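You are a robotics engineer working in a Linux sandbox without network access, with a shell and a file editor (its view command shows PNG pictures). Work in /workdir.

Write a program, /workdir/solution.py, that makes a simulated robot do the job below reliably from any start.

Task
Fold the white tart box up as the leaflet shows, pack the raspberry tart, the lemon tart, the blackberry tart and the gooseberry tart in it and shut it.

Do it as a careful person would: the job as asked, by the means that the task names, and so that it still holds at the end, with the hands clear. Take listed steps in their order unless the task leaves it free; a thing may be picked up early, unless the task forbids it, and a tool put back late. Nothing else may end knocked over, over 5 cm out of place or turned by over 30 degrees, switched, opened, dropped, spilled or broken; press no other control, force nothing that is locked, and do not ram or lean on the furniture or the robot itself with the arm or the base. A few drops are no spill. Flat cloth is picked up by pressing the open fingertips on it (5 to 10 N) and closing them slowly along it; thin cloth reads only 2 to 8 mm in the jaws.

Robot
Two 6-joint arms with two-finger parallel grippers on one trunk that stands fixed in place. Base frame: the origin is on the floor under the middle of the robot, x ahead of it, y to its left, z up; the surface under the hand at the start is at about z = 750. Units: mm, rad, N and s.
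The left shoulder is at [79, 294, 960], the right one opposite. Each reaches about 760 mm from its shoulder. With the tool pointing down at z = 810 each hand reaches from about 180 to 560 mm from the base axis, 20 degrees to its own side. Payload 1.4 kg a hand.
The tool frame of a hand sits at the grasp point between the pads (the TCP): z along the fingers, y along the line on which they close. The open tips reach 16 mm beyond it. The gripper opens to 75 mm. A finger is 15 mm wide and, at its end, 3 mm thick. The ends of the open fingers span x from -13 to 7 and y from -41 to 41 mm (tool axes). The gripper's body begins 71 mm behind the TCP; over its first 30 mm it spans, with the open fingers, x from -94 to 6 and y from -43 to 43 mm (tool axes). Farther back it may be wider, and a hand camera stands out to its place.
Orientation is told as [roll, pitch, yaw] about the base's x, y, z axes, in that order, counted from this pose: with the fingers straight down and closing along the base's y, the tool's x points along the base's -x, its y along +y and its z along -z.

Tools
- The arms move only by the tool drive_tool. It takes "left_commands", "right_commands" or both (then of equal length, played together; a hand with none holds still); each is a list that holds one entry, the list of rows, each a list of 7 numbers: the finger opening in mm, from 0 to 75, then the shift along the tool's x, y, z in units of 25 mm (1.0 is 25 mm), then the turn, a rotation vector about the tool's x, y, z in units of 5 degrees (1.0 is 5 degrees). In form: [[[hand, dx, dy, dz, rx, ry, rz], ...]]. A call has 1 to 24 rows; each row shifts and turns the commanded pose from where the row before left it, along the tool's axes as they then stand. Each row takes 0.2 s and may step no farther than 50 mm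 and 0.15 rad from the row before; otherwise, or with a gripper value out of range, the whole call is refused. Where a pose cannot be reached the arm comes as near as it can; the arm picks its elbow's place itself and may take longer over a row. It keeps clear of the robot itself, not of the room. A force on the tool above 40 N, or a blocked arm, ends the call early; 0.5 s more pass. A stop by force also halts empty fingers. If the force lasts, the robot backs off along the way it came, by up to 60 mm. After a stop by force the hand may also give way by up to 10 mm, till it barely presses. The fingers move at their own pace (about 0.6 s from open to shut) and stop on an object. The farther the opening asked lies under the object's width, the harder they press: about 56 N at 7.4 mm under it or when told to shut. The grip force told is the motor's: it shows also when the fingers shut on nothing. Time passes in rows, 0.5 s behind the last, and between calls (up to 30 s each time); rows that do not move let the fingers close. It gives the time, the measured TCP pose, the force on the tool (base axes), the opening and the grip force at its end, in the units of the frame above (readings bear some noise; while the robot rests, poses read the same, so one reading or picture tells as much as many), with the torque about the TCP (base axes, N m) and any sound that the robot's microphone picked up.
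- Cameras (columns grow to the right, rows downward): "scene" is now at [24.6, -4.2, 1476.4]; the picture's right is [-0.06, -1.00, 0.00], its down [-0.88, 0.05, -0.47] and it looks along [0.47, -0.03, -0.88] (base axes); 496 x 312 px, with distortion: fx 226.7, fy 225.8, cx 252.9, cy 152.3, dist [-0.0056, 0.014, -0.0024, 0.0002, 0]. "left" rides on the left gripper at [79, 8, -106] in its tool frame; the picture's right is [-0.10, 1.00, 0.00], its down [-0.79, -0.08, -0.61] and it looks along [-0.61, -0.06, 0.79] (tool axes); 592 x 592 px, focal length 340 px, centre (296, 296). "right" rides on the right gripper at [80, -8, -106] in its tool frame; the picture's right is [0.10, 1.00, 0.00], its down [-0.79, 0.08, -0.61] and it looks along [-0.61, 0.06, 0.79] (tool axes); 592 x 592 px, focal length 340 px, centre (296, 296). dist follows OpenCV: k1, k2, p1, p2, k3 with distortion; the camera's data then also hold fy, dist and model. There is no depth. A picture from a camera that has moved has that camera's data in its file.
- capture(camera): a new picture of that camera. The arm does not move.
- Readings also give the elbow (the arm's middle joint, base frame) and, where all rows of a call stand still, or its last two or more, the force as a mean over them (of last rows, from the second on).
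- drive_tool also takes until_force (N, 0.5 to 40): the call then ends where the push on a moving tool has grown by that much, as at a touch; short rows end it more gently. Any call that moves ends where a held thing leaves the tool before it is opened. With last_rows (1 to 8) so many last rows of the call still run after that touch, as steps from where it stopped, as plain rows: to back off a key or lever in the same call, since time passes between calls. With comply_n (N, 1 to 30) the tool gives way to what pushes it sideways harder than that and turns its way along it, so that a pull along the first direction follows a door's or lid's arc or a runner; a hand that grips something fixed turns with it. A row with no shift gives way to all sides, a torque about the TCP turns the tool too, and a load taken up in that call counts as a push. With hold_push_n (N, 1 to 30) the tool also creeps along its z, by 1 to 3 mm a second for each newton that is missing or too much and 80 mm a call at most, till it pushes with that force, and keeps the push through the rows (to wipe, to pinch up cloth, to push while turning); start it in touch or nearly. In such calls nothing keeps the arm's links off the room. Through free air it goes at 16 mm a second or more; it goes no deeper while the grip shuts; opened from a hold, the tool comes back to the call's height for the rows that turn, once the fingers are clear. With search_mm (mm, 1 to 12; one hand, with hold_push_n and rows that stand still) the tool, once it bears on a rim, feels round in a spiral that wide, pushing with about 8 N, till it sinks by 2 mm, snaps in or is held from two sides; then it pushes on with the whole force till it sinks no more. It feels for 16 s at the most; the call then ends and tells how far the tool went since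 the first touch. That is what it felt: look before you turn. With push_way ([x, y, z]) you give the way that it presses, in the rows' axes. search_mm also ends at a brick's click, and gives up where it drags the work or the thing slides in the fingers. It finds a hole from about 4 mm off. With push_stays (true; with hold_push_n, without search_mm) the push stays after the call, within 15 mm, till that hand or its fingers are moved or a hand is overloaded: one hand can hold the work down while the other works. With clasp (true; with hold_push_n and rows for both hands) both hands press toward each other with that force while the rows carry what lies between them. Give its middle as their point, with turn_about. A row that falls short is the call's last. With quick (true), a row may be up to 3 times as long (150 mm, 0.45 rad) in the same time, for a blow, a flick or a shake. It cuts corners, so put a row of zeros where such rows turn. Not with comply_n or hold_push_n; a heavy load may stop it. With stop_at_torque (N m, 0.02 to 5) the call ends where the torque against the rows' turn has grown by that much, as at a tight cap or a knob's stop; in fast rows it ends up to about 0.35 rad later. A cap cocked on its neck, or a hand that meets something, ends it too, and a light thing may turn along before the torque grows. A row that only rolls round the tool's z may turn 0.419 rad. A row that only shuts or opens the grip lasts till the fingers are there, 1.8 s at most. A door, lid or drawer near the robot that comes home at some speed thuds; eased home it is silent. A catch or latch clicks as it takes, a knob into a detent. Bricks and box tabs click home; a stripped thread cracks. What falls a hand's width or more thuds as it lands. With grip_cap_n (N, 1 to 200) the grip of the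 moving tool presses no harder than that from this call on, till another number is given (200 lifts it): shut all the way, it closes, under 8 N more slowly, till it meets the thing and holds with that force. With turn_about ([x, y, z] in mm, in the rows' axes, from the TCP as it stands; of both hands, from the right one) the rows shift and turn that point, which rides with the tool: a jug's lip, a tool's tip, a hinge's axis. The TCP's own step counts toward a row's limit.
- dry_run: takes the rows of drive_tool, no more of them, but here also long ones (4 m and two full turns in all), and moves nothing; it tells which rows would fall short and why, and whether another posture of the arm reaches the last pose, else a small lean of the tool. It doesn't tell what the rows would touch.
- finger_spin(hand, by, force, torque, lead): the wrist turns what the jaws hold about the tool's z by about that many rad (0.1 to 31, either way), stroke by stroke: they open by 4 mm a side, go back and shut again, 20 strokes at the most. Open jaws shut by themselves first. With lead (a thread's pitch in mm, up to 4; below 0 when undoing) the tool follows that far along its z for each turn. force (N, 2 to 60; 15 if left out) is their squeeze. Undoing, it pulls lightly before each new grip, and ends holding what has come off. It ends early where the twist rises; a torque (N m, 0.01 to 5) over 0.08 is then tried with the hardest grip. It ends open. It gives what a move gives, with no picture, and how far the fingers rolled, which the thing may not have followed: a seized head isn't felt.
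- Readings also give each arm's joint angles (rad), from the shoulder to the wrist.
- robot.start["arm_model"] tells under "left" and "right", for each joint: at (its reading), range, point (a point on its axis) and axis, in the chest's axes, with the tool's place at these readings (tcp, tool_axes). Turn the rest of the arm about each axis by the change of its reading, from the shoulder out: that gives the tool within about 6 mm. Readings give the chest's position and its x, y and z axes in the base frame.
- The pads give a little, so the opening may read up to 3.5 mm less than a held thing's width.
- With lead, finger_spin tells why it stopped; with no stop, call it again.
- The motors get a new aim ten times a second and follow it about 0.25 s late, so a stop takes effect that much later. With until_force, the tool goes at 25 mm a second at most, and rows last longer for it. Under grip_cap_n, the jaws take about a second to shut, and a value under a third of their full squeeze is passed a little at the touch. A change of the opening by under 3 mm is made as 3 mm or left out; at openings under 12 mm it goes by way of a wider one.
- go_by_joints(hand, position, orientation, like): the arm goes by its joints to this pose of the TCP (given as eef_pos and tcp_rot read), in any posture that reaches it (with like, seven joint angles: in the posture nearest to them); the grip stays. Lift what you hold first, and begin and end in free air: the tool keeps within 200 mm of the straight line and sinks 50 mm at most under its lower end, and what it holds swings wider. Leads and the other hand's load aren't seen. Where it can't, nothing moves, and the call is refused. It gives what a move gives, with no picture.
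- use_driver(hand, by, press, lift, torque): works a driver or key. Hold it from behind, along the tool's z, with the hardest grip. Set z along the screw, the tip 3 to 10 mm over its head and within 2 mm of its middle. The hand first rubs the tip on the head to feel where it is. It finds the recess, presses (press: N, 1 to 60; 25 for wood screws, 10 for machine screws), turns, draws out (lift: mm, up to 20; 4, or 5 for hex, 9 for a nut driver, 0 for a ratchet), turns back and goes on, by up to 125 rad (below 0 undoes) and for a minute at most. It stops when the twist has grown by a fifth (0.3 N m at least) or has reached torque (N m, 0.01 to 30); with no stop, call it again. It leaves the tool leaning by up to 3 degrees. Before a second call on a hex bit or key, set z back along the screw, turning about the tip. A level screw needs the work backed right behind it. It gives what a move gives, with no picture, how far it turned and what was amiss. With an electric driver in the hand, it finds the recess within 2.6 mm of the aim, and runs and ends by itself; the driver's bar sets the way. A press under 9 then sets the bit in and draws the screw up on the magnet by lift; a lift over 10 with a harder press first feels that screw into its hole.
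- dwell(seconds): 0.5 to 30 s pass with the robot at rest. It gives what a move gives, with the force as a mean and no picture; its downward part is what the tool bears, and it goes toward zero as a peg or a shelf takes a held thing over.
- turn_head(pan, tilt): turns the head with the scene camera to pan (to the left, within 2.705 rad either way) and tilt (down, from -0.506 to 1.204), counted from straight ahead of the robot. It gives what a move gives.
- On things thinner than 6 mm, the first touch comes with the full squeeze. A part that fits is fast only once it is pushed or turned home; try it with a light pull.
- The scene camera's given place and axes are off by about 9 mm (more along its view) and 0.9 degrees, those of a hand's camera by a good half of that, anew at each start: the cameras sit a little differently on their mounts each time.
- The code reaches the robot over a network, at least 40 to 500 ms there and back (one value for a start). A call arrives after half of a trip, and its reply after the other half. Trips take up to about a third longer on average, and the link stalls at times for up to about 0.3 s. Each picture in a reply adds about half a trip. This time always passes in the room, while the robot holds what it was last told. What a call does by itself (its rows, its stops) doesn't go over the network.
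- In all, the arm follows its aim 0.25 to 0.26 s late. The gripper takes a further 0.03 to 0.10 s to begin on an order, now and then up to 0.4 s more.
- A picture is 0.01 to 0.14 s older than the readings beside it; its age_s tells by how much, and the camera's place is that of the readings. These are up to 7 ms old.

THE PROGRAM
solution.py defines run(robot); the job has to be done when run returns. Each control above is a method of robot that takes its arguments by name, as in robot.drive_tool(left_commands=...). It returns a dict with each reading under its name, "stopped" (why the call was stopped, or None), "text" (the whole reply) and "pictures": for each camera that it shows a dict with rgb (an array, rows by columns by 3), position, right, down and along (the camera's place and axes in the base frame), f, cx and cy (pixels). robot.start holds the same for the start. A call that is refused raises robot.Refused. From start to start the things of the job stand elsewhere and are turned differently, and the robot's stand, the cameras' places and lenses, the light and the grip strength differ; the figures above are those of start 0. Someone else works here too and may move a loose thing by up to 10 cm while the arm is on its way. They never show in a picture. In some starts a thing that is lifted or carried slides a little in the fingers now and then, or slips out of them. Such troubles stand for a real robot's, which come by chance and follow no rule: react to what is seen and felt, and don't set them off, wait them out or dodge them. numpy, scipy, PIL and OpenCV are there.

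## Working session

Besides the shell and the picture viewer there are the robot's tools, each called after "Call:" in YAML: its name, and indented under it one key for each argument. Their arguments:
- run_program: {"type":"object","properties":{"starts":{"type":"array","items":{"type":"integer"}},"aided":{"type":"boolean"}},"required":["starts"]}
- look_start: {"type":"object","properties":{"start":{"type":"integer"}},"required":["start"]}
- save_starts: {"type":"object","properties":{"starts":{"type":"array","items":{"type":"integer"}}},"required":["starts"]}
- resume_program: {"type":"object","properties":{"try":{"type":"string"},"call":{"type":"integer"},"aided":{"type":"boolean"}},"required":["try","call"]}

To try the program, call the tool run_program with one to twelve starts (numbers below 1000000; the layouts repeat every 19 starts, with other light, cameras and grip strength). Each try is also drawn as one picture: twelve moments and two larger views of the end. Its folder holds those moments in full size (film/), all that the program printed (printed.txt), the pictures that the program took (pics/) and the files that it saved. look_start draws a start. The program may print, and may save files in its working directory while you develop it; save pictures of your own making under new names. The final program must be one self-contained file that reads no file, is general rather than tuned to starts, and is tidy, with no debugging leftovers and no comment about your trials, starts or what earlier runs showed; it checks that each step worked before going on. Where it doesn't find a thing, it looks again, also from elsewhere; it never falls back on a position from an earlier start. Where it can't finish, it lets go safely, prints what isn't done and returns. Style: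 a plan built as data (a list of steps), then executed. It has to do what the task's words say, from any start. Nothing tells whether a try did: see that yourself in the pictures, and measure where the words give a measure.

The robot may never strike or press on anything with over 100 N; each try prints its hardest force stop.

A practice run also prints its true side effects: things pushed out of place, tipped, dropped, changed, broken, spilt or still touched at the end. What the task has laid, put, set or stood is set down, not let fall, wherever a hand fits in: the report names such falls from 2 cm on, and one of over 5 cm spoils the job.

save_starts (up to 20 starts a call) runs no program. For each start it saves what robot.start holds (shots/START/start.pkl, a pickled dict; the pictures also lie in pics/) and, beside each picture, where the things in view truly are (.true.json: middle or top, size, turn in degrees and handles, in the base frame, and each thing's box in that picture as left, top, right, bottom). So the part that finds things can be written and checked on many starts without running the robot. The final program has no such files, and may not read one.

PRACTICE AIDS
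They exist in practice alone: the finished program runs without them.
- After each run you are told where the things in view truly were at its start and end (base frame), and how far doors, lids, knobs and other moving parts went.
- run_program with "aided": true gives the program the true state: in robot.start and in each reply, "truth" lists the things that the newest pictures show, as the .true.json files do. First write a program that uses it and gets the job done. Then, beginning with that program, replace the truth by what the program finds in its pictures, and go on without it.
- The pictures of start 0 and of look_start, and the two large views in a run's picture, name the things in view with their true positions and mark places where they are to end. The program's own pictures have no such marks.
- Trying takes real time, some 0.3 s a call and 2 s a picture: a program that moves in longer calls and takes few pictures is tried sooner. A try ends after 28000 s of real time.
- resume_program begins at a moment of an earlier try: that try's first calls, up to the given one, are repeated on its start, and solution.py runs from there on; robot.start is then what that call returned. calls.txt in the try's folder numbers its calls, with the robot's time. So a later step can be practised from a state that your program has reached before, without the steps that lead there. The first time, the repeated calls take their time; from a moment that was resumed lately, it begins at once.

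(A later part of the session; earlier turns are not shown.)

```bash
cd /workdir && cat crease.py
```

```text
class Crease:
    def __init__(s, key, point, out, length, flip=False, lean=0):
        s.key=key; s.p, s.u, s.L = np.r_[point, CARD], np.r_[out, 0.], length
        s.axis = np.cross(s.u, EZ)
        y = s.u * (-1 if flip else 1); s.side = -1 if flip else 1
        s.R = np.c_[np.cross(y, -EZ), y, -EZ] @ about(EY, -lean)
    def pose(s, d, phi, w, z=0, push=0, jaws=None):
        R = about(s.axis, phi) @ s.R
        return Pose(s.p - d * s.u + z * EZ + R[:, 1] * s.side * w / 2, R, w if jaws is None else jaws, -push * EZ)
def geom(c, d, al, s=0):
    a = np.radians(al); x, z = d + c.L * np.cos(a), c.L * np.sin(a); w = np.sqrt(x * x + z * z - s * s)
    return np.degrees(np.arctan2(z, x) - np.arctan2(s, w)), w
def face(c,a,w,r=16,hand=None,press=0):
    return Pose(c.p-1.5*EZ+about(c.axis,a)@c.u*r,about(c.axis,(a if hand is None else hand)-90)@c.R,w,-press*EZ)
def hold(rig,h,t):
    rig.reply=rig.robot.dwell(seconds=t); rig.after([h])
def let_go(rig,h,c,a0,b,r):
    rig.go(h,*[face(c,a,0,r) for a in np.linspace(a0,b,8)],face(c,b,60,r+2),face(c,b,60,r+2),face(c,b,60,r+2),face(c,90,60,r+2).but(shift=c.u*15*(b<70)),spin=8)
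def overfold(rig,h,c,top,r):
    rig.go(h,*[face(c,a,0,r,press=3) for a in np.arange(90,top+.1,4)],speed=99)
    hold(rig,h,8); let_go(rig,h,c,top,top*.6+3,r); rig.go(h,rig.goals[h].but(tip=[*rig.goals[h].tip[:2],70]))
def margin(rig,h,poses,other=None):
    arm=rig.arms[h]; o=rig.arms[[x for x in HANDS if x!=h][0]]; q=arm.q; m=1e9
    ob=o.balls(o.q if other is None else other,20)
    for i,p in enumerate(poses):
        q=rig.joints_for(h,p,q) if i else first_joints(rig,h,p)
        if q is None: return -99,None
        m=min(m,np.degrees(arm.chain.room(q))*2,arm.body_gap(q,p.width)-30,gap_between(arm.balls(q,p.width),ob)-28)
    return m,q
def first_joints(rig,h,p):
    arm=rig.arms[h]; W=rig.box.world(p.tip)-rig.box.rotation@p.rotation[:,2]*180-arm.chain.points[0]
    q=rig.joints_for(h,p,np.array([np.arctan2(W[1],W[0]),.6,1.5,.9,1.57,0]))
    if q is not None: q[5]=(q[5]+np.pi)%(2*np.pi)-np.pi
    return q
def reach_to(rig,h,p,z=90):
    """turns the hand the way that its wrist allows"""
    g=rig.goals[h]; arm=rig.arms[h]; a=g.but(tip=[*g.tip[:2],max(g.tip[2],z)],push=(0,0,0)); b=p.but(tip=[*p.tip[:2],max(p.tip[2],z)])
    qa,qb=rig.joints_for(h,a,arm.q),first_joints(rig,h,b); mid=[]
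    if qb is None: raise Trouble('no reach')
    if qa is not None:
        for s in (1/3,2/3):
            P,R=arm.true_pose(qa+(qb-qa)*s); t=a.tip+(b.tip-a.tip)*s; mid.append(Pose(t,rig.box.rotation.T@R,a.width+(b.width-a.width)*s))
    rig.go(h,a,*mid,b,p,spin=7.5)
travel=reach_to
def ear_path(sx,sy,flip,top=140,r=32,z=33):
    P=[]
    for b in np.arange(0,top+1,10):
        R=about(EZ,b*sx*sy); P.append(Pose(np.array([86.5*sx,88*sy,z])+R@EY*sy*r,R@attitude(90+180*flip),0))
    return P
def pin(rig,h,tip,R,N=10,w=0):
    p=Pose(tip,R,w); travel(rig,h,p.but(shift=EZ*20)); rig.go(h,p,p.but(push=-N*EZ),speed=6,rest=1)
def unpin(rig,h,z=60):
    g=rig.goals[h].but(push=(0,0,0)); rig.go(h,g,g.but(shift=EZ*z),speed=12)
LEAN=0
def left_R(phi,flip=False): c=Crease('',[0,0],[0,1],1,flip,LEAN); return about(c.axis,phi)@c.R
def dirv(a): return np.array([0,np.cos(np.radians(a)),np.sin(np.radians(a))])
CR={'FS':Crease('FS',[86.5,0],[1,0],49.1),'NS':Crease('NS',[-86.5,0],[-1,0],49.1),'IW':Crease('IW',[0,144],[0,1],49.6),
    'FWg':Crease('FWg',[81.5,-240],[1,0],41.5),'NW':Crease('NW',[-81.5,-240],[-1,0],41.5),'FL':Crease('FL',[0,-314],[0,-1],41)}
def variant(c,flip,along=0): return Crease(c.key,c.p[:2]+c.axis[:2]*along,c.u[:2],c.L,flip)
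def best(rig,h,c,top):
    o=[]
    for f in (0,1):
        v=variant(c,f); o.append((margin(rig,h,[v.pose(18,-3,75,0)]+[face(v,a,0) for a in range(70,top+1,10)]+[face(v,top,0)])[0],f,v))
    say(c.key,'margins',[round(x[0]) for x in o]); return max(o,key=lambda x:x[0])[2]
def carry(rig,h,x,y,th):
    g=rig.goals[h].but(push=(0,0,0)); new=Frame(x,y,np.radians(th)); P=[]
    for s in np.linspace(0,1,6)[1:]:
        f=Frame(*(rig.box.values+(new.values-rig.box.values)*s)); P.append(Pose(rig.box.local(f.world(g.tip)),rig.box.rotation.T@f.rotation@g.rotation,g.width))
    rig.go(h,*P,speed=12,spin=3,rest=1); rig.set_box(new)
def pressing(R,u,point,H,w,F):
    """the outer finger's tip on a point"""
    return Pose(point-about(np.cross(u,EZ),H-90)@u*w/2,about(np.cross(u,EZ),H-90)@R,w,-EZ*F)
def on_iw(g,u,r,F=0,w=0): return Pose(front_point(g,u,r,0)[0],left_R(g+u-90),w,-EZ*F)
def ease(rig,h,c,r,a=50):
    rig.go(h,face(c,90,50,r).but(shift=c.u*(r+4)*np.cos(np.radians(a))-EZ*r*(1-np.sin(np.radians(a)))*.5),speed=6,rest=1)
def truth_shape(rig): return Shape({MINE[k]:v for k,v in angles(rig.reply).items()})
def sight(rig,h,free=(),reach=25,swing=8):
    if not hasattr(rig,'shape'): rig.shape=truth_shape(rig)
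    if not hasattr(rig.robot,'r') or not hasattr(rig.robot.r,'finger_spin') or 'pictures' not in rig.robot.start:
        if 'truth' in rig.reply: from_truth(rig); rig.shape=truth_shape(rig)
        return
    v=rig.look(h); f=fit_box(v,rig.box,rig.shape,reach,swing,free); tip=rig.box.world(rig.where(h).tip)
    keep(rig,h,v)
    seen=f.pose[0]+f.pose[1]@v.rotation.T@(tip-v.position); T=v.rotation@f.pose[1].T; yaw=np.arctan2(T[1,0]-T[0,1],T[0,0]+T[1,1])
    o=tip-turn([0,0,yaw])@seen; b=tbox(rig.robot.last); A=angles(rig.robot.last); INV={v:k for k,v in MINE.items()}
    tb=Frame(b['centre'][0],b['centre'][1],np.radians(b['yaw']-180))
    say(f"  sight {f.share:.2f} {f.count:.0f} tip{seen.round(1).tolist()} vs truth{(seen-tb.local(tip)).round(1).tolist()} yaw{(np.degrees(yaw)-b['yaw']+360)%360-180:.1f} tilt{np.degrees(rotvec(T.T@turn([0,0,yaw])))[:2].round(1).tolist()}",*[f"{INV[k]}={f.shape.angles[k]:.0f}/{A.get(INV[k],-99):.0f}" for k in free])
    if f.share>.55: rig.set_box(Frame(o[0],o[1],yaw)); rig.shape=f.shape
    return f
def setang(rig,**k): rig.shape=rig.shape.but({MINE[n]:v for n,v in k.items()})
def nick(rig,h,c,top=32,N=17,S=12,d=18):
    t=-2.6
    travel(rig,h,c.pose(d, t, 75, 22)); sight(rig,h); rig.go(h, c.pose(d, t, 75, 6), speed=6, rest=2); sight(rig,h,reach=6,swing=2)
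    rig.go(h, c.pose(d, t, 75, 5), rest=1); rig.settle(h,1.5,2,(1,1,0))
    rig.go(h, c.pose(d, t, 75), c.pose(d, t, 75, 0, N), speed=3, rest=1); sight(rig,h,reach=6,swing=2)
    w1=c.L+12
    rig.go(h, *[c.pose(12+(w-w1)/2, t, w, 0, N, w-1.5) for w in np.linspace(75,w1,5)[1:]], speed=99, rest=1, grip_cap_n=200)
    rig.go(h, c.pose(12, t, w1, 0, N, 0), rest=3, grip_cap_n=S)
    w1=rig.reply[h+'_width']; d=w1-c.L
    if d<5: say('pin too near',d); d=12; w1=c.L+d
    rig.go(h, *[c.pose(d, p, w1, 0, N, 0) for p in np.arange(t,3,.6)],*[c.pose(d,*geom(c,d,a),0,N,0) for a in np.arange(6,top+.1,2)],speed=99)
    hold(rig,h,4); p,w=geom(c,d,top)
    rig.go(h,c.pose(d,p,75,0,N),speed=99,rest=1); rig.go(h,c.pose(d,p,75,0,0),c.pose(d,p,75,8,0),c.pose(d,0,75,8,0),spin=5)
    setang(rig,**{c.key:16}); sight(rig,h,[MINE[c.key]])
def bite(rig,h,c,al,z=4,top=86):
    D=c.L*np.sin(np.radians(al))-z
    span=lambda a: D/np.tan(np.radians(a))+3/np.sin(np.radians(a))
    def at(a,w,out=0,jaws=0):
        a=np.radians(a); return Pose(c.p+c.u*(c.L*np.cos(a)+1.5*np.sin(a)+out-w/2)+EZ*(c.L*np.sin(a)-3-D),c.R,jaws)
    rig.go(h,at(al,75,10,75),speed=5,rest=1)
    w=span(al); rig.go(h,at(al,w+6,3,w+6),speed=4,rest=2,grip_cap_n=200)
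    rig.go(h,at(al,w),at(al,w),*[at(a,span(a)) for a in np.arange(al,top+.1,2 if al<30 else 4)],speed=99)
    return c.L-D
def pinR(b,l,ro): return about(EZ,b)@about(EY,l)@about(EZ,ro)@DOWN
def ear(rig,h,sx,sy,top=140):
    k=('F' if sx>0 else 'N')+('Fe' if sy>0 else 'Be')
    m,P=max(((margin(rig,h,P)[0],P) for P in (ear_path(sx,sy,f,top) for f in (0,1))),key=lambda x:x[0]); say('ear margin',round(m))
    p=P[0].but(width=50,shift=EX*sx*9)
    travel(rig,h,p.but(shift=EZ*45)); sight(rig,h,reach=12,swing=4); rig.go(h,p,speed=9); rig.go(h,p.but(width=12),P[0],speed=3,rest=3,grip_cap_n=200)
    rig.go(h,*P,spin=6); hold(rig,h,7)
    n=int(top*.6/10+.5); rig.go(h,*P[:n-1:-1],P[n].but(width=8),P[n].but(width=14),P[n].but(width=30),P[n].but(width=30,shift=EZ*40),spin=7,speed=15); setang(rig,**{k:80})
def lpin(rig,x,b,l=48,N=8):
    if rig.goals['left'].push.any(): unpin(rig,'left',40)
    pin(rig,'left',[x,176,4.5],pinR(b,l,270),N)
def ears(rig):
    lpin(rig,0,120); ear(rig,'right',1,1); ear(rig,'right',1,-1); ear(rig,'right',-1,-1); lpin(rig,60,85); ear(rig,'right',-1,1)
    unpin(rig,'left'); park(rig,'left')
def park(rig,h): reach_to(rig,h,Pose(rig.box.local([230,400 if h=='left' else -400,930]),rig.box.rotation.T@attitude(0),75))
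def move_box(rig,x,y,th,h='right',sx=-1):
    k='near side' if sx<0 else 'far side'; c=pick_grip(rig,h,sx,90,[(x,y,th)]); a=rig.shape.angles[k]
    p=face(c,90,50,26).but(shift=c.u*30*np.cos(np.radians(a)))
    travel(rig,h,p.but(shift=EZ*55)); sight(rig,h,reach=15,swing=5); rig.go(h,p,speed=10)
    rig.go(h,p.but(width=14),face(c,86,0,26),rest=3,grip_cap_n=200); carry(rig,h,x,y,th)
    rig.go(h,face(c,a,0,26),face(c,a,14,26),face(c,a,40,26),face(c,a,40,26),face(c,90,40,80),speed=15); sight(rig,h,reach=15,swing=5)
def tilt_poses(sx,sy,flip,lean,y,top,z=24,a=96,N=5):
    c=CR['NS' if sx<0 else 'FS']; wall=about(c.axis,a-90)
    p=Pose(c.p-1.5*EZ+wall@EZ*(z-1.5)+EY*y*sy,wall@about(EX,lean*sy)@attitude(90+180*flip),0); H=np.array([0,91.6*sy,1.5])
    return [Pose(H+about(EX,-t*sy)@(p.tip-H),about(EX,-t*sy)@p.rotation,0,-EZ*N*min(1,.4+t/25)) for t in np.linspace(0,top,int(top/5)+1)]
def tilt(rig,h,sx,sy,lean,y,top,N=6):
    k='near side' if sx<0 else 'far side'; a=rig.shape.angles[k]; c=CR['NS' if sx<0 else 'FS']
    f=[f for f in (0,1) if tilt_poses(sx,sy,f,lean,y,top)[0].rotation[2,0]<0][0]
    P=tilt_poses(sx,sy,f,lean,y,top,N=N); p=tilt_poses(sx,sy,f,lean,y,0,a=90)[0].but(push=(0,0,0),shift=c.u*30*np.cos(np.radians(a)))
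    travel(rig,h,p.but(width=50,shift=EZ*60),120); sight(rig,h,reach=15,swing=5); rig.go(h,p.but(width=50),speed=10)
    rig.go(h,p.but(width=14),p,rest=3,grip_cap_n=200); rig.go(h,P[0],spin=3)
    rig.go(h,*P[:len(P)//2],spin=4,speed=10); rig.go(h,*P[len(P)//2:],spin=4,speed=10); hold(rig,h,8); rig.go(h,*P[::-1],spin=5,speed=15)
    rig.go(h,p,p.but(width=14),p.but(width=40),p.but(width=40),p.but(width=40,shift=EZ*80),speed=15)
def fold_over(rig,g0,r=26,x=0,F=10,drag=.42,lead=6):
    h='right'; R=left_R(0)
    at=lambda g,u,F=0,w=0,r=r,dy=0:on_iw(g,u,r,F,w).but(shift=[x,-dy,0],push=[0,-F*drag,-F])
    T0=max(g0,55); turned=lambda p:p.but(rotation=left_R(T0-90))
    travel(rig,h,turned(at(g0,0,0,60,75)),130); rig.go(h,turned(at(g0,0,0,60)),speed=8); rig.go(h,turned(at(g0,0,0,20)),at(T0,0),rest=4,grip_cap_n=200)
    rig.go(h,at(64,15),at(70,40),at(72,60,2),spin=4,speed=8); rig.go(h,at(80,66,F*.7,dy=lead/2),at(90,62,F,dy=lead),spin=3,speed=4); hold(rig,h,3)
    for g,u,H,w in ((90,75,140,16),(90,90,125,30),(90,110,105,40),(88,130,90,45),(84,148,90,45)):
        k=np.interp(u,[90,150],[1,-.5])
        rig.go(h,pressing(R,EY,front_point(g,u,r+2,2)[0]+[x,-lead*max(k,0),0],H,w,F).but(push=[0,-F*drag*k,-F]),spin=3,speed=4)
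    hold(rig,h,7)
    rig.go(h,*[pressing(R,EY,front_point(g,u,r+2,2)[0]+EX*x,90,45,F) for g,u,F in ((80,120,5),(65,100,2),(50,80,0))],speed=6); rig.go(h,rig.goals[h].but(shift=[0,10,30]))
def front_point(g,u,r,off=3.5):
    wt=np.interp(u,[0,40,125,180],[0,13,17,90])
    h0=np.array([0,91.6,1.5]); h1=h0+48.9*dirv(g); h2=h1+6.8*dirv(g+wt)
    return h2+r*dirv(g+u)+off*dirv(g+u-90),h0,(h1+h2)/2
def resync(rig,h):
    arm=rig.arms[h]; arm.q,arm.command=arm.joints(rig.reply),read_pose(rig.reply,h); arm.lead=np.zeros(6); rig.trim[h]=np.zeros(3)
    rig.goals[h]=rig.goals[h].but(push=(0,0,0)); rig.goals[h]=rig.where(h)
def straddle(rig,g0,u0,r=33,F=11,drag=.42,lead=5,x=0):
    h='right'; from_truth(rig); P=[]
    for g,u,f,w,ph,k in ((g0,u0-6,0,75,-10,0),(g0+4,u0+6,.4,75,-10,.6),((g0+90)/2+4,u0+14,.7,75,-10,1),(88,max(u0+18,98),1,66,-10,1),(90,115,1,52,-10,.5),(90,135,1,38,-8,0),(90,155,.7,25,-4,0),(90,175,.4,12,0,0)):
        p=front_point(g,u,r,2)[0]+[x,-lead*k*f,0]; P.append(Pose(p+about(EX,ph)@EY*w/2,left_R(ph),w,[0,-F*f*drag*k,-F*f]))
    travel(rig,h,P[0].but(shift=EZ*25),110); rig.go(h,P[0],speed=5)
    for p in P[1:]: rig.go(h,p,speed=2.5,grip_cap_n=200)
    rig.go(h,P[-1].but(width=0),rest=4); hold(rig,h,4)
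    rig.go(h,P[-1].but(width=16,push=(0,0,0)),rest=2); rig.go(h,P[-1].but(width=40,push=(0,0,0)),rest=2); rig.go(h,rig.goals[h].but(shift=EZ*70),speed=12)
def on_wall(c,a,r,H,w,F):
    p=c.p-1.5*EZ+about(c.axis,a)@(c.u*r-1.5*EZ)
    return pressing(c.R,c.u,p,H,w,F)
def press_over(rig,h,c,r,top=150,turn_to=122,F=14,wait=9):
    rig.go(h,*[face(c,a,0,r,press=3) for a in np.arange(90,turn_to+.1,4)],speed=99)
    a=turn_to
    rig.go(h,on_wall(c,a+2,r+1,a-4,6,4),on_wall(c,a+5,r+3,a-12,16,5),on_wall(c,a+9,r+5,a-22,28,6),on_wall(c,a+13,r+7,92,38,7),spin=3,speed=4)
    rig.go(h,on_wall(c,top,r+8,90,38,F),speed=2,rest=1); hold(rig,h,wait)
    rig.go(h,on_wall(c,135,r+8,90,38,4),on_wall(c,115,r+8,90,38,0),on_wall(c,88,r+8,90,38,0).but(shift=c.u*8),speed=5)
    rig.go(h,rig.goals[h].but(tip=[*rig.goals[h].tip[:2],75]))
def wall(rig,h,c,place=None,top=150):
    k=MINE[c.key]; nick(rig,h,c); r=bite(rig,h,c,rig.shape.angles[k]); hold(rig,h,3); ease(rig,h,c,r)
    setang(rig,**{c.key:48}); sight(rig,h,[k],reach=32)
    r=bite(rig,h,c,45,14)
    if place: carry(rig,h,*place)
    press_over(rig,h,c,r,top); setang(rig,**{c.key:88}); sight(rig,h,[k])
def side_crease(sx,flip,lam=0,along=0): return Crease('NS' if sx<0 else 'FS',[86.5*sx,along],[sx,0],49.1,flip,lam)
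def floor_gap(p):
    b=hand_balls(p.width+3); b=b[b[:,2]<-10]; return (((b[:,:3]-TIP)@p.rotation.T+p.tip)[:,2]-b[:,3]).min()-3
def pick_grip(rig,h,sx,top,places=()):
    o=[]; box=rig.box
    for f in (0,1):
        for lam in (0,20,40):
            for al in (-45,0,45):
                c=side_crease(sx,f,lam,al)
                if floor_gap(face(c,top,0,28))<2: continue
                m=margin(rig,h,[face(c,90,50,28).but(shift=EZ*60),face(c,90,50,28)])[0]
                for i,pl in enumerate(places or [None]):
                    if pl: rig.box=Frame(pl[0],pl[1],np.radians(pl[2]))
                    m=min(m,margin(rig,h,[face(c,a,0,28) for a in ((90,120,top) if i==0 else (90,))])[0]); rig.box=box
                o.append((min(m,35)-lam/10-abs(al)/20,m,f,lam,al,c))
    o=max(o,key=lambda x:x[0]); say('grip',sx,round(o[1]),o[2:5]); return o[-1]
def grip_wall(rig,h,c,r=28):
    a=rig.shape.angles[MINE[c.key]]; p=face(c,90,56,r).but(shift=c.u*(r+10)*np.cos(np.radians(a)))
    travel(rig,h,p.but(shift=EZ*55),110); sight(rig,h,reach=30,swing=8); rig.go(h,p,speed=10)
    rig.go(h,p.but(width=20),face(c,90,0,r),rest=3,grip_cap_n=200,speed=6)
def free_wall(rig,h,c,a,r=28):
    rig.go(h,face(c,a,0,r),spin=6); rig.go(h,face(c,a,14,r),face(c,a,40,r),face(c,a,40,r),face(c,90,40,85).but(shift=c.u*40*np.cos(np.radians(a))),speed=15)
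def over(rig,h,sx,top=150,places=()):
    c=pick_grip(rig,h,sx,top,places); grip_wall(rig,h,c)
    if places: carry(rig,h,*places[0])
    rig.go(h,*[face(c,a,0,28,press=4) for a in np.arange(90,top+.1,4)],speed=99); hold(rig,h,8)
    rig.go(h,*[face(c,a,0,28,press=2) for a in np.linspace(top,88,10)],speed=99)
    if len(places)>1: carry(rig,h,*places[1])
    free_wall(rig,h,c,88); measure(rig,h,c.key,c.key[0]+'Fe',c.key[0]+'Be')
def raise_side(rig,h,sx,top=108):
    c=best(rig,h,CR['NS' if sx<0 else 'FS'],top); k=MINE[c.key]
    nick(rig,h,c,N=12,S=9); r=bite(rig,h,c,rig.shape.angles[k])
    rig.go(h,*[face(c,a,0,r,press=2) for a in np.arange(90,top+.1,4.5)],speed=99); hold(rig,h,5)
    rig.go(h,*[face(c,a,0,r) for a in np.linspace(top,68,7)],speed=99); free_wall(rig,h,c,68,r); setang(rig,**{c.key:60}); sight(rig,h,[k],reach=30)
def quiet(on):
    global say
    if on: quiet.old=say; say=lambda *a:None
    else: say=quiet.old
def nick_test(rig,h,c,N,S,mode,t=-2.6,top=12,d0=20):
    quiet(True); o=[]
    def rec(): o.append(f"w{rig.reply[h+'_width']:.0f} G{rig.reply[h+'_gripper_force']:.0f} F{np.linalg.norm(rig.force(h)):.0f}"+('STOP' if rig.reply['stopped'] else ''))
    travel(rig,h,c.pose(d0,t,75,22),25); rig.go(h,c.pose(d0,t,75,6),speed=6,rest=2); sight(rig,h,reach=14,swing=4)
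    rig.go(h,c.pose(d0,t,75,5),rest=1); rig.settle(h,1.5,2,(1,1,0))
    rig.go(h,c.pose(d0,t,75),c.pose(d0,t,75,0,N),speed=3,rest=1); rec()
    A=np.arange(-1,top+.1,1.3)
    if mode=='cap':
        rig.go(h,*[c.pose(d0+(w-75)/4,t,w,0,N) for w in (72,69,66)],speed=99,rest=1,grip_cap_n=200); rec()
        rig.go(h,*[c.pose(15,t+(geom(c,15,a)[0]-t)*min(1,(a+1)/5),geom(c,15,a)[1],0,N,0) for a in A],speed=99,grip_cap_n=S)
    else:
        rig.go(h,*[c.pose(d0+(w-75)/4,t,w,0,N) for w in (72,69,66)],speed=99,rest=1,grip_cap_n=S); rec()
        rig.go(h,*[c.pose(14,t+(geom(c,14,a)[0]-t)*min(1,(a+1)/5),geom(c,14,a)[1],0,N,62.5 if a<4 else 59) for a in A],speed=99)
    rec(); got=angles(rig.reply).get(c.key,-99); p,w=geom(c,14,top)
    rig.go(h,c.pose(14,p,75,0,N),speed=99,rest=1,grip_cap_n=200); rig.go(h,c.pose(14,p,75,0,0),c.pose(14,p,75,8,0),c.pose(14,0,75,20,0),spin=5); resync(rig,h)
    quiet(False); say(c.key,N,S,mode,t,'->',round(got),'rest',round(angles(rig.reply).get(c.key,-99)),' | '.join(o))
def nick(rig,h,c,top=34,N=14,S=13,d0=20):
    t=-2.2; travel(rig,h,c.pose(d0,t,75,25)); sight(rig,h)
    for k in range(5):
        rig.go(h,c.pose(d0,t,75,6),speed=6,rest=2); sight(rig,h,reach=12,swing=3)
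        rig.go(h,c.pose(d0,t,75,5),rest=1); rig.settle(h,1.5,2,(1,1,0))
        rig.go(h,c.pose(d0,t,75),c.pose(d0,t,75,0,N),speed=3,rest=1)
        rig.go(h,*[c.pose(d0+(w-75)/4,t,w,0,N) for w in (72,69)],speed=99,grip_cap_n=200)
        rig.go(h,*[c.pose(d0+(w-75)/4,t,w,0,N,0) for w in np.linspace(68,60,9)],speed=99,rest=2,grip_cap_n=S)
        w1=rig.reply[h+'_width']; d=w1-c.L; p=t
        if d>5:
            rig.go(h,*[c.pose(d,p,w1,0,N,0) for p in np.arange(t,3,.6)],*[c.pose(d,*geom(c,d,a),0,N,0) for a in np.arange(6,top+.1,2)],speed=99)
            hold(rig,h,4); p,w=geom(c,d,top)
        d=max(d,5)
        rig.go(h,c.pose(d,p,75,0,N),speed=99,rest=1,grip_cap_n=200); rig.go(h,c.pose(d,p,75,0,0),c.pose(d,p,75,8,0),c.pose(d,0,75,8,0),spin=5)
        a=measure(rig,h,c.key)
        if a>9: return a
        say('nick again',w1); t+=.7 if w1>c.L-4 and d<=5 else -.7
        rig.go(h,c.pose(d0,t,75,25)); sight(rig,h)
    raise Trouble('nick')
def raise_side(rig,h,sx,top=100):
    c=best(rig,h,CR['NS' if sx<0 else 'FS'],top); k=MINE[c.key]
    r=bite(rig,h,c,nick(rig,h,c))
    rig.go(h,*[face(c,a,0,r,press=2) for a in np.arange(90,top+.1,5)],speed=99); hold(rig,h,5)
    rig.go(h,face(c,90,0,r)); ease(rig,h,c,r,56); rig.go(h,rig.goals[h].but(shift=EZ*40)); measure(rig,h,c.key)
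def keep(rig,h,v):
    b=tbox(rig.robot.last); KNOWN.update(angles(rig.reply)); KNOWN.update(angles(rig.robot.last))
    pickle.dump(dict(jpg=cv2.imencode('.png',v.rgb)[1],focal=v.focal,centre=v.centre,dist=v.dist,position=v.position,rotation=v.rotation,box=rig.box.values,truth=b,angles=dict(KNOWN),cam=h),open(f'see_{rig.robot.n:03d}.pkl','wb'))
KNOWN={}
def measure(rig,h,*keys):
    A=angles(rig.reply); setang(rig,**{k:A.get(k,0) for k in keys}); sight(rig,h,reach=30,swing=8); return A.get(keys[0],0)
def nick(rig,h,c,a0,t=-2.2,N=14,S=13,d0=20):
    s=0
    if a0>4: t=-.5; s=c.L*np.sin(np.radians(a0))+.5
    top=32+1.6*a0
    rig.go(h,c.pose(d0,t,75,6),speed=6,rest=2); sight(rig,h,reach=12,swing=3)
    rig.go(h,c.pose(d0,t,75,5),rest=1); rig.settle(h,1.5,2,(1,1,0))
    rig.go(h,c.pose(d0,t,75),c.pose(d0,t,75,0,N),speed=3,rest=1)
    rig.go(h,*[c.pose(d0+(w-75)/4*(s==0),t,w,0,N) for w in (72,69)],speed=99,grip_cap_n=200)
    rig.go(h,*[c.pose(d0+(w-75)/4*(s==0),t,w,0,N,0) for w in np.linspace(68,60,9)],speed=99,rest=2,grip_cap_n=S)
    w1=rig.reply[h+'_width']; d=w1-c.L*np.cos(np.radians(a0)); p=t
    if d>5:
        rig.go(h,*[c.pose(d,p,w1,0,N,0) for p in np.arange(t,3,.6)],*[c.pose(d,*geom(c,d,a,s),0,N,0) for a in np.arange(a0+6,top+.1,2)],speed=99,rest=10+10*(s>0))
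        p,w=geom(c,d,top,s)
    d=max(d,5)
    rig.go(h,c.pose(d,p,75,0,N),speed=99,rest=1,grip_cap_n=200); rig.go(h,c.pose(d,p,75,0,0),c.pose(d,p,75,8,0),c.pose(d,0,75,8,0),c.pose(d0,0,75,30,0),spin=5)
def raise_side(rig,h,sx,place=None):
    c=best(rig,h,CR['NS' if sx<0 else 'FS'],120); a=rig.shape.angles[MINE[c.key]] if hasattr(rig,'shape') else 0
    travel(rig,h,c.pose(20,0,75,30)); sight(rig,h)
    for k in range(6):
        if a>21: break
        nick(rig,h,c,a); a=measure(rig,h,c.key)
    r=bite(rig,h,c,a,top=88)
    if place: carry(rig,h,*place)
    hold(rig,h,4); ease(rig,h,c,r,50); rig.go(h,rig.goals[h].but(shift=EZ*40)); measure(rig,h,c.key)
def over_path(g0,lean,x=0,bias=4):
    c=Crease('',[0,0],[0,1],1,False,lean); P=[]
    for g,u,r,psi,w,F in ((g0-10,0,22,50,0,0),(g0+5,2,22,50,0,1),(68,4,26,48,0,2),(90,8,30,45,0,3),(92,45,30,42,24,5),(92,70,30,36,-1,5),(92,90,30,32,-1,5),(91,120,30,24,-1,5),(90,150,28,10,-1,4),(90,178,26,-2,-1,0)):
        T=g+u; U=front_point(g,u,r,np.interp(T,[90,180,230],[4,2,1.5]))[0]+EX*x; e=dirv(-psi); back=w<0
        if back: w=(93.1-U[1])/e[1]
        push=dirv(T+90)*F if not back else np.array([0,-bias*min(1,(270-T)/50),F*min(0,dirv(T+90)[2])])
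        P.append(Pose(U+e*w/2,about(EX,-psi)@c.R,w,push))
    return P
def hold_pose(sx,y,lean,flip): return Pose([86.5*sx,y,26],about(EX,lean)@attitude(90+180*flip),0)
def hold_side(rig,h,sx,y,lean,f,place=None,N=10):
    k='near side' if sx<0 else 'far side'; a=rig.shape.angles[k]
    g=hold_pose(sx,y,lean,f); p=g.but(shift=EX*sx*30*np.cos(np.radians(a)))
    travel(rig,h,p.but(width=50,shift=EZ*60),110); sight(rig,h,reach=25,swing=6); rig.go(h,p.but(width=50),speed=10)
    rig.go(h,p.but(width=14),g,rest=3,grip_cap_n=200)
    if place: carry(rig,h,*place)
    rig.go(h,g.but(push=-N*EZ),rest=1)
def iw_pose(g,u,r,w,flip,x=0,T=None): return Pose(front_point(g,u,r,0)[0]+EX*x,left_R((g+u if T is None else T)-90,flip),w)
def crease_inner(rig,h,g0,top=145,r=24):
    o=[]
    for f in (0,1):
        for T0 in (60,75,90):
            x=25*(1 if left_R(0,f)[0,0]>0 else -1)
            m=margin(rig,h,[iw_pose(g0,0,r,70,f,x,T0).but(shift=EZ*50)]+[iw_pose(g0,T-g0,r,0,f,x) for T in np.linspace(T0,top,6)])[0]
            o.append((min(m,30)-(T0-60)/5,m,f,T0,x))
    _,m,f,T0,x=max(o); say('inner',round(m),f,T0,x)
    p=iw_pose(g0,0,r,70,f,x,T0)
    travel(rig,h,p.but(shift=dirv(T0)*55),110); sight(rig,h,reach=25,swing=6); rig.go(h,p,speed=8)
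    rig.go(h,p.but(width=40),iw_pose(g0,(T0-g0)/2,r,20,f,x,T0),iw_pose(g0,T0-g0,r,0,f,x),rest=3,grip_cap_n=200,speed=3)
    rig.go(h,*[iw_pose(g0,T-g0,r,0,f,x) for T in np.arange(T0,top+.1,5)],speed=99); hold(rig,h,6)
    u=.64*(top-g0-12)
    rig.go(h,*[iw_pose(g0,T-g0,r,0,f,x) for T in np.linspace(top,g0+u,9)],speed=99)
    rig.go(h,iw_pose(g0,u,r,14,f,x),iw_pose(g0,u,r,40,f,x),iw_pose(g0,u,r,40,f,x),iw_pose(g0,u,r+45,40,f,x),speed=15)
def over_path(g0,u0,lean,x=0,bias=4):
    c=Crease('',[0,0],[0,1],1,False,lean); P=[]
    for g,u,r,psi,w,F in ((g0-12,u0,26,50,20,0),(g0+5,u0+3,28,50,20,1),(68,u0+8,30,48,24,2),(90,u0+16,30,42,30,3),(92,90,30,32,-1,5),(91,120,30,24,-1,5),(90,150,28,10,-1,4),(90,178,26,-2,-1,0)):
        T=g+u; U=front_point(g,u,r,np.interp(T,[90,180,230],[4,2,1.5]))[0]+EX*x; e=dirv(-psi); back=w<0
        if back: w=(93.1-U[1])/e[1]
        push=dirv(T+90)*F if not back else np.array([0,-bias*min(1,(270-T)/50),F*min(0,dirv(T+90)[2])])
        P.append(Pose(U+e*w/2,about(EX,-psi)@c.R,w,push))
    return P
def over_path(g0,u0,lean,x=0,bias=5,r=33,z=25):
    c=Crease('',[0,0],[0,1],1,False,lean); P=[]; B=np.array([x,93.1,z])
    for g,u,F,w in ((g0-8,u0,0,16),(g0+8,u0+3,1,30),(58,u0+12,2,56),(75,u0+18,3,60)):
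        U=front_point(g,u,r,3)[0]+EX*x; P.append(Pose(U+dirv(-50)*w/2,about(EX,-50)@c.R,w,dirv(g+u+90)*F))
    for T,down in ((172,4),(185,5),(200,5),(220,5),(240,4),(255,3),(268,2)):
        U=front_point(90,T-90,r,1.5)[0]+EX*x; e=B-U; psi=np.degrees(np.arctan2(-e[2],e[1]))
        if psi<0: psi=0; e[2]=0
        P.append(Pose(U+e/2,about(EX,-psi)@c.R,np.linalg.norm(e),[0,-bias*min(1,.5+(T-172)/40),-down]))
    return P
def rpin(rig,y=-150,N=12):
    o=[]
    for yaw in (90,270):
        for l in (0,15,-15):
            p=Pose([0,y,3],about(EX,l)@attitude(yaw),60); o.append((min(margin(rig,'right',[p.but(shift=EZ*90),p])[0],30)-abs(l)/5,yaw,l,p))
    p=max(o,key=lambda x:x[0])[-1]; pin(rig,'right',p.tip,p.rotation,N,60)
def corner_pose(psi,z,down,bias=5,lean=15,x=0,under=0):
    c=Crease('',[0,0],[0,1],1,False,lean); a=np.radians(psi); w=9.5*np.cos(a)+(52-z)*np.sin(a)
    return Pose(np.array([x,93.1,z])-dirv(-psi)*w/2,about(EX,-psi)@c.R,w-under,[0,-bias,-down])
def rolled(d,lean,x=0,s=25,F=8,jaws=0,bias=4):
    c=Crease('',[0,0],[0,1],1,False,lean); w=(9.8+s*np.sin(np.radians(d)))/np.cos(np.radians(d)); R=about(EX,d)
    return Pose(np.array([x,93.1,51])+R@np.array([0,-w/2,-s]),R@c.R,jaws,[0,-bias,-F])
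def hem_point(g,wt,iw,r,off):
    h2=np.array([0,91.6,1.5])+48.9*dirv(g)+6.8*dirv(g+wt); T=g+wt+iw
    return h2+r*dirv(T)+off*dirv(T-90)
def over_path(g0,lean,x=0,bias=4,r=33,z=22):
    c=Crease('',[0,0],[0,1],1,False,lean); P=[]; B=np.array([x,93.1,z])
    for g,wt,iw,rr,F,w in ((g0-10,0,0,22,0,0),(g0+8,1,1,24,1,0),(68,3,3,28,2,24),(90,6,5,r,2,56),(90,32,10,r,3,62),(90,52,12,r,3,62)):
        U=hem_point(g,wt,iw,rr,3.5)+EX*x; P.append(Pose(U+dirv(-50)*w/2,about(EX,-50)@c.R,w,dirv(g+wt+iw+90)*F))
    for wt,iw,down in ((72,12,4),(85,18,5),(88,40,5),(88,62,4),(85,80,3),(88,91,2)):
        T=90+wt+iw; U=hem_point(90,wt,iw,r,1.5)+EX*x; e=B-U; psi=np.degrees(np.arctan2(-e[2],e[1]))
        if psi<0: psi=0; e[2]=0
        P.append(Pose(U+e/2,about(EX,-psi)@c.R,np.linalg.norm(e),[0,-bias*min(1,.3+(T-172)/50),-down]))
    return P
```

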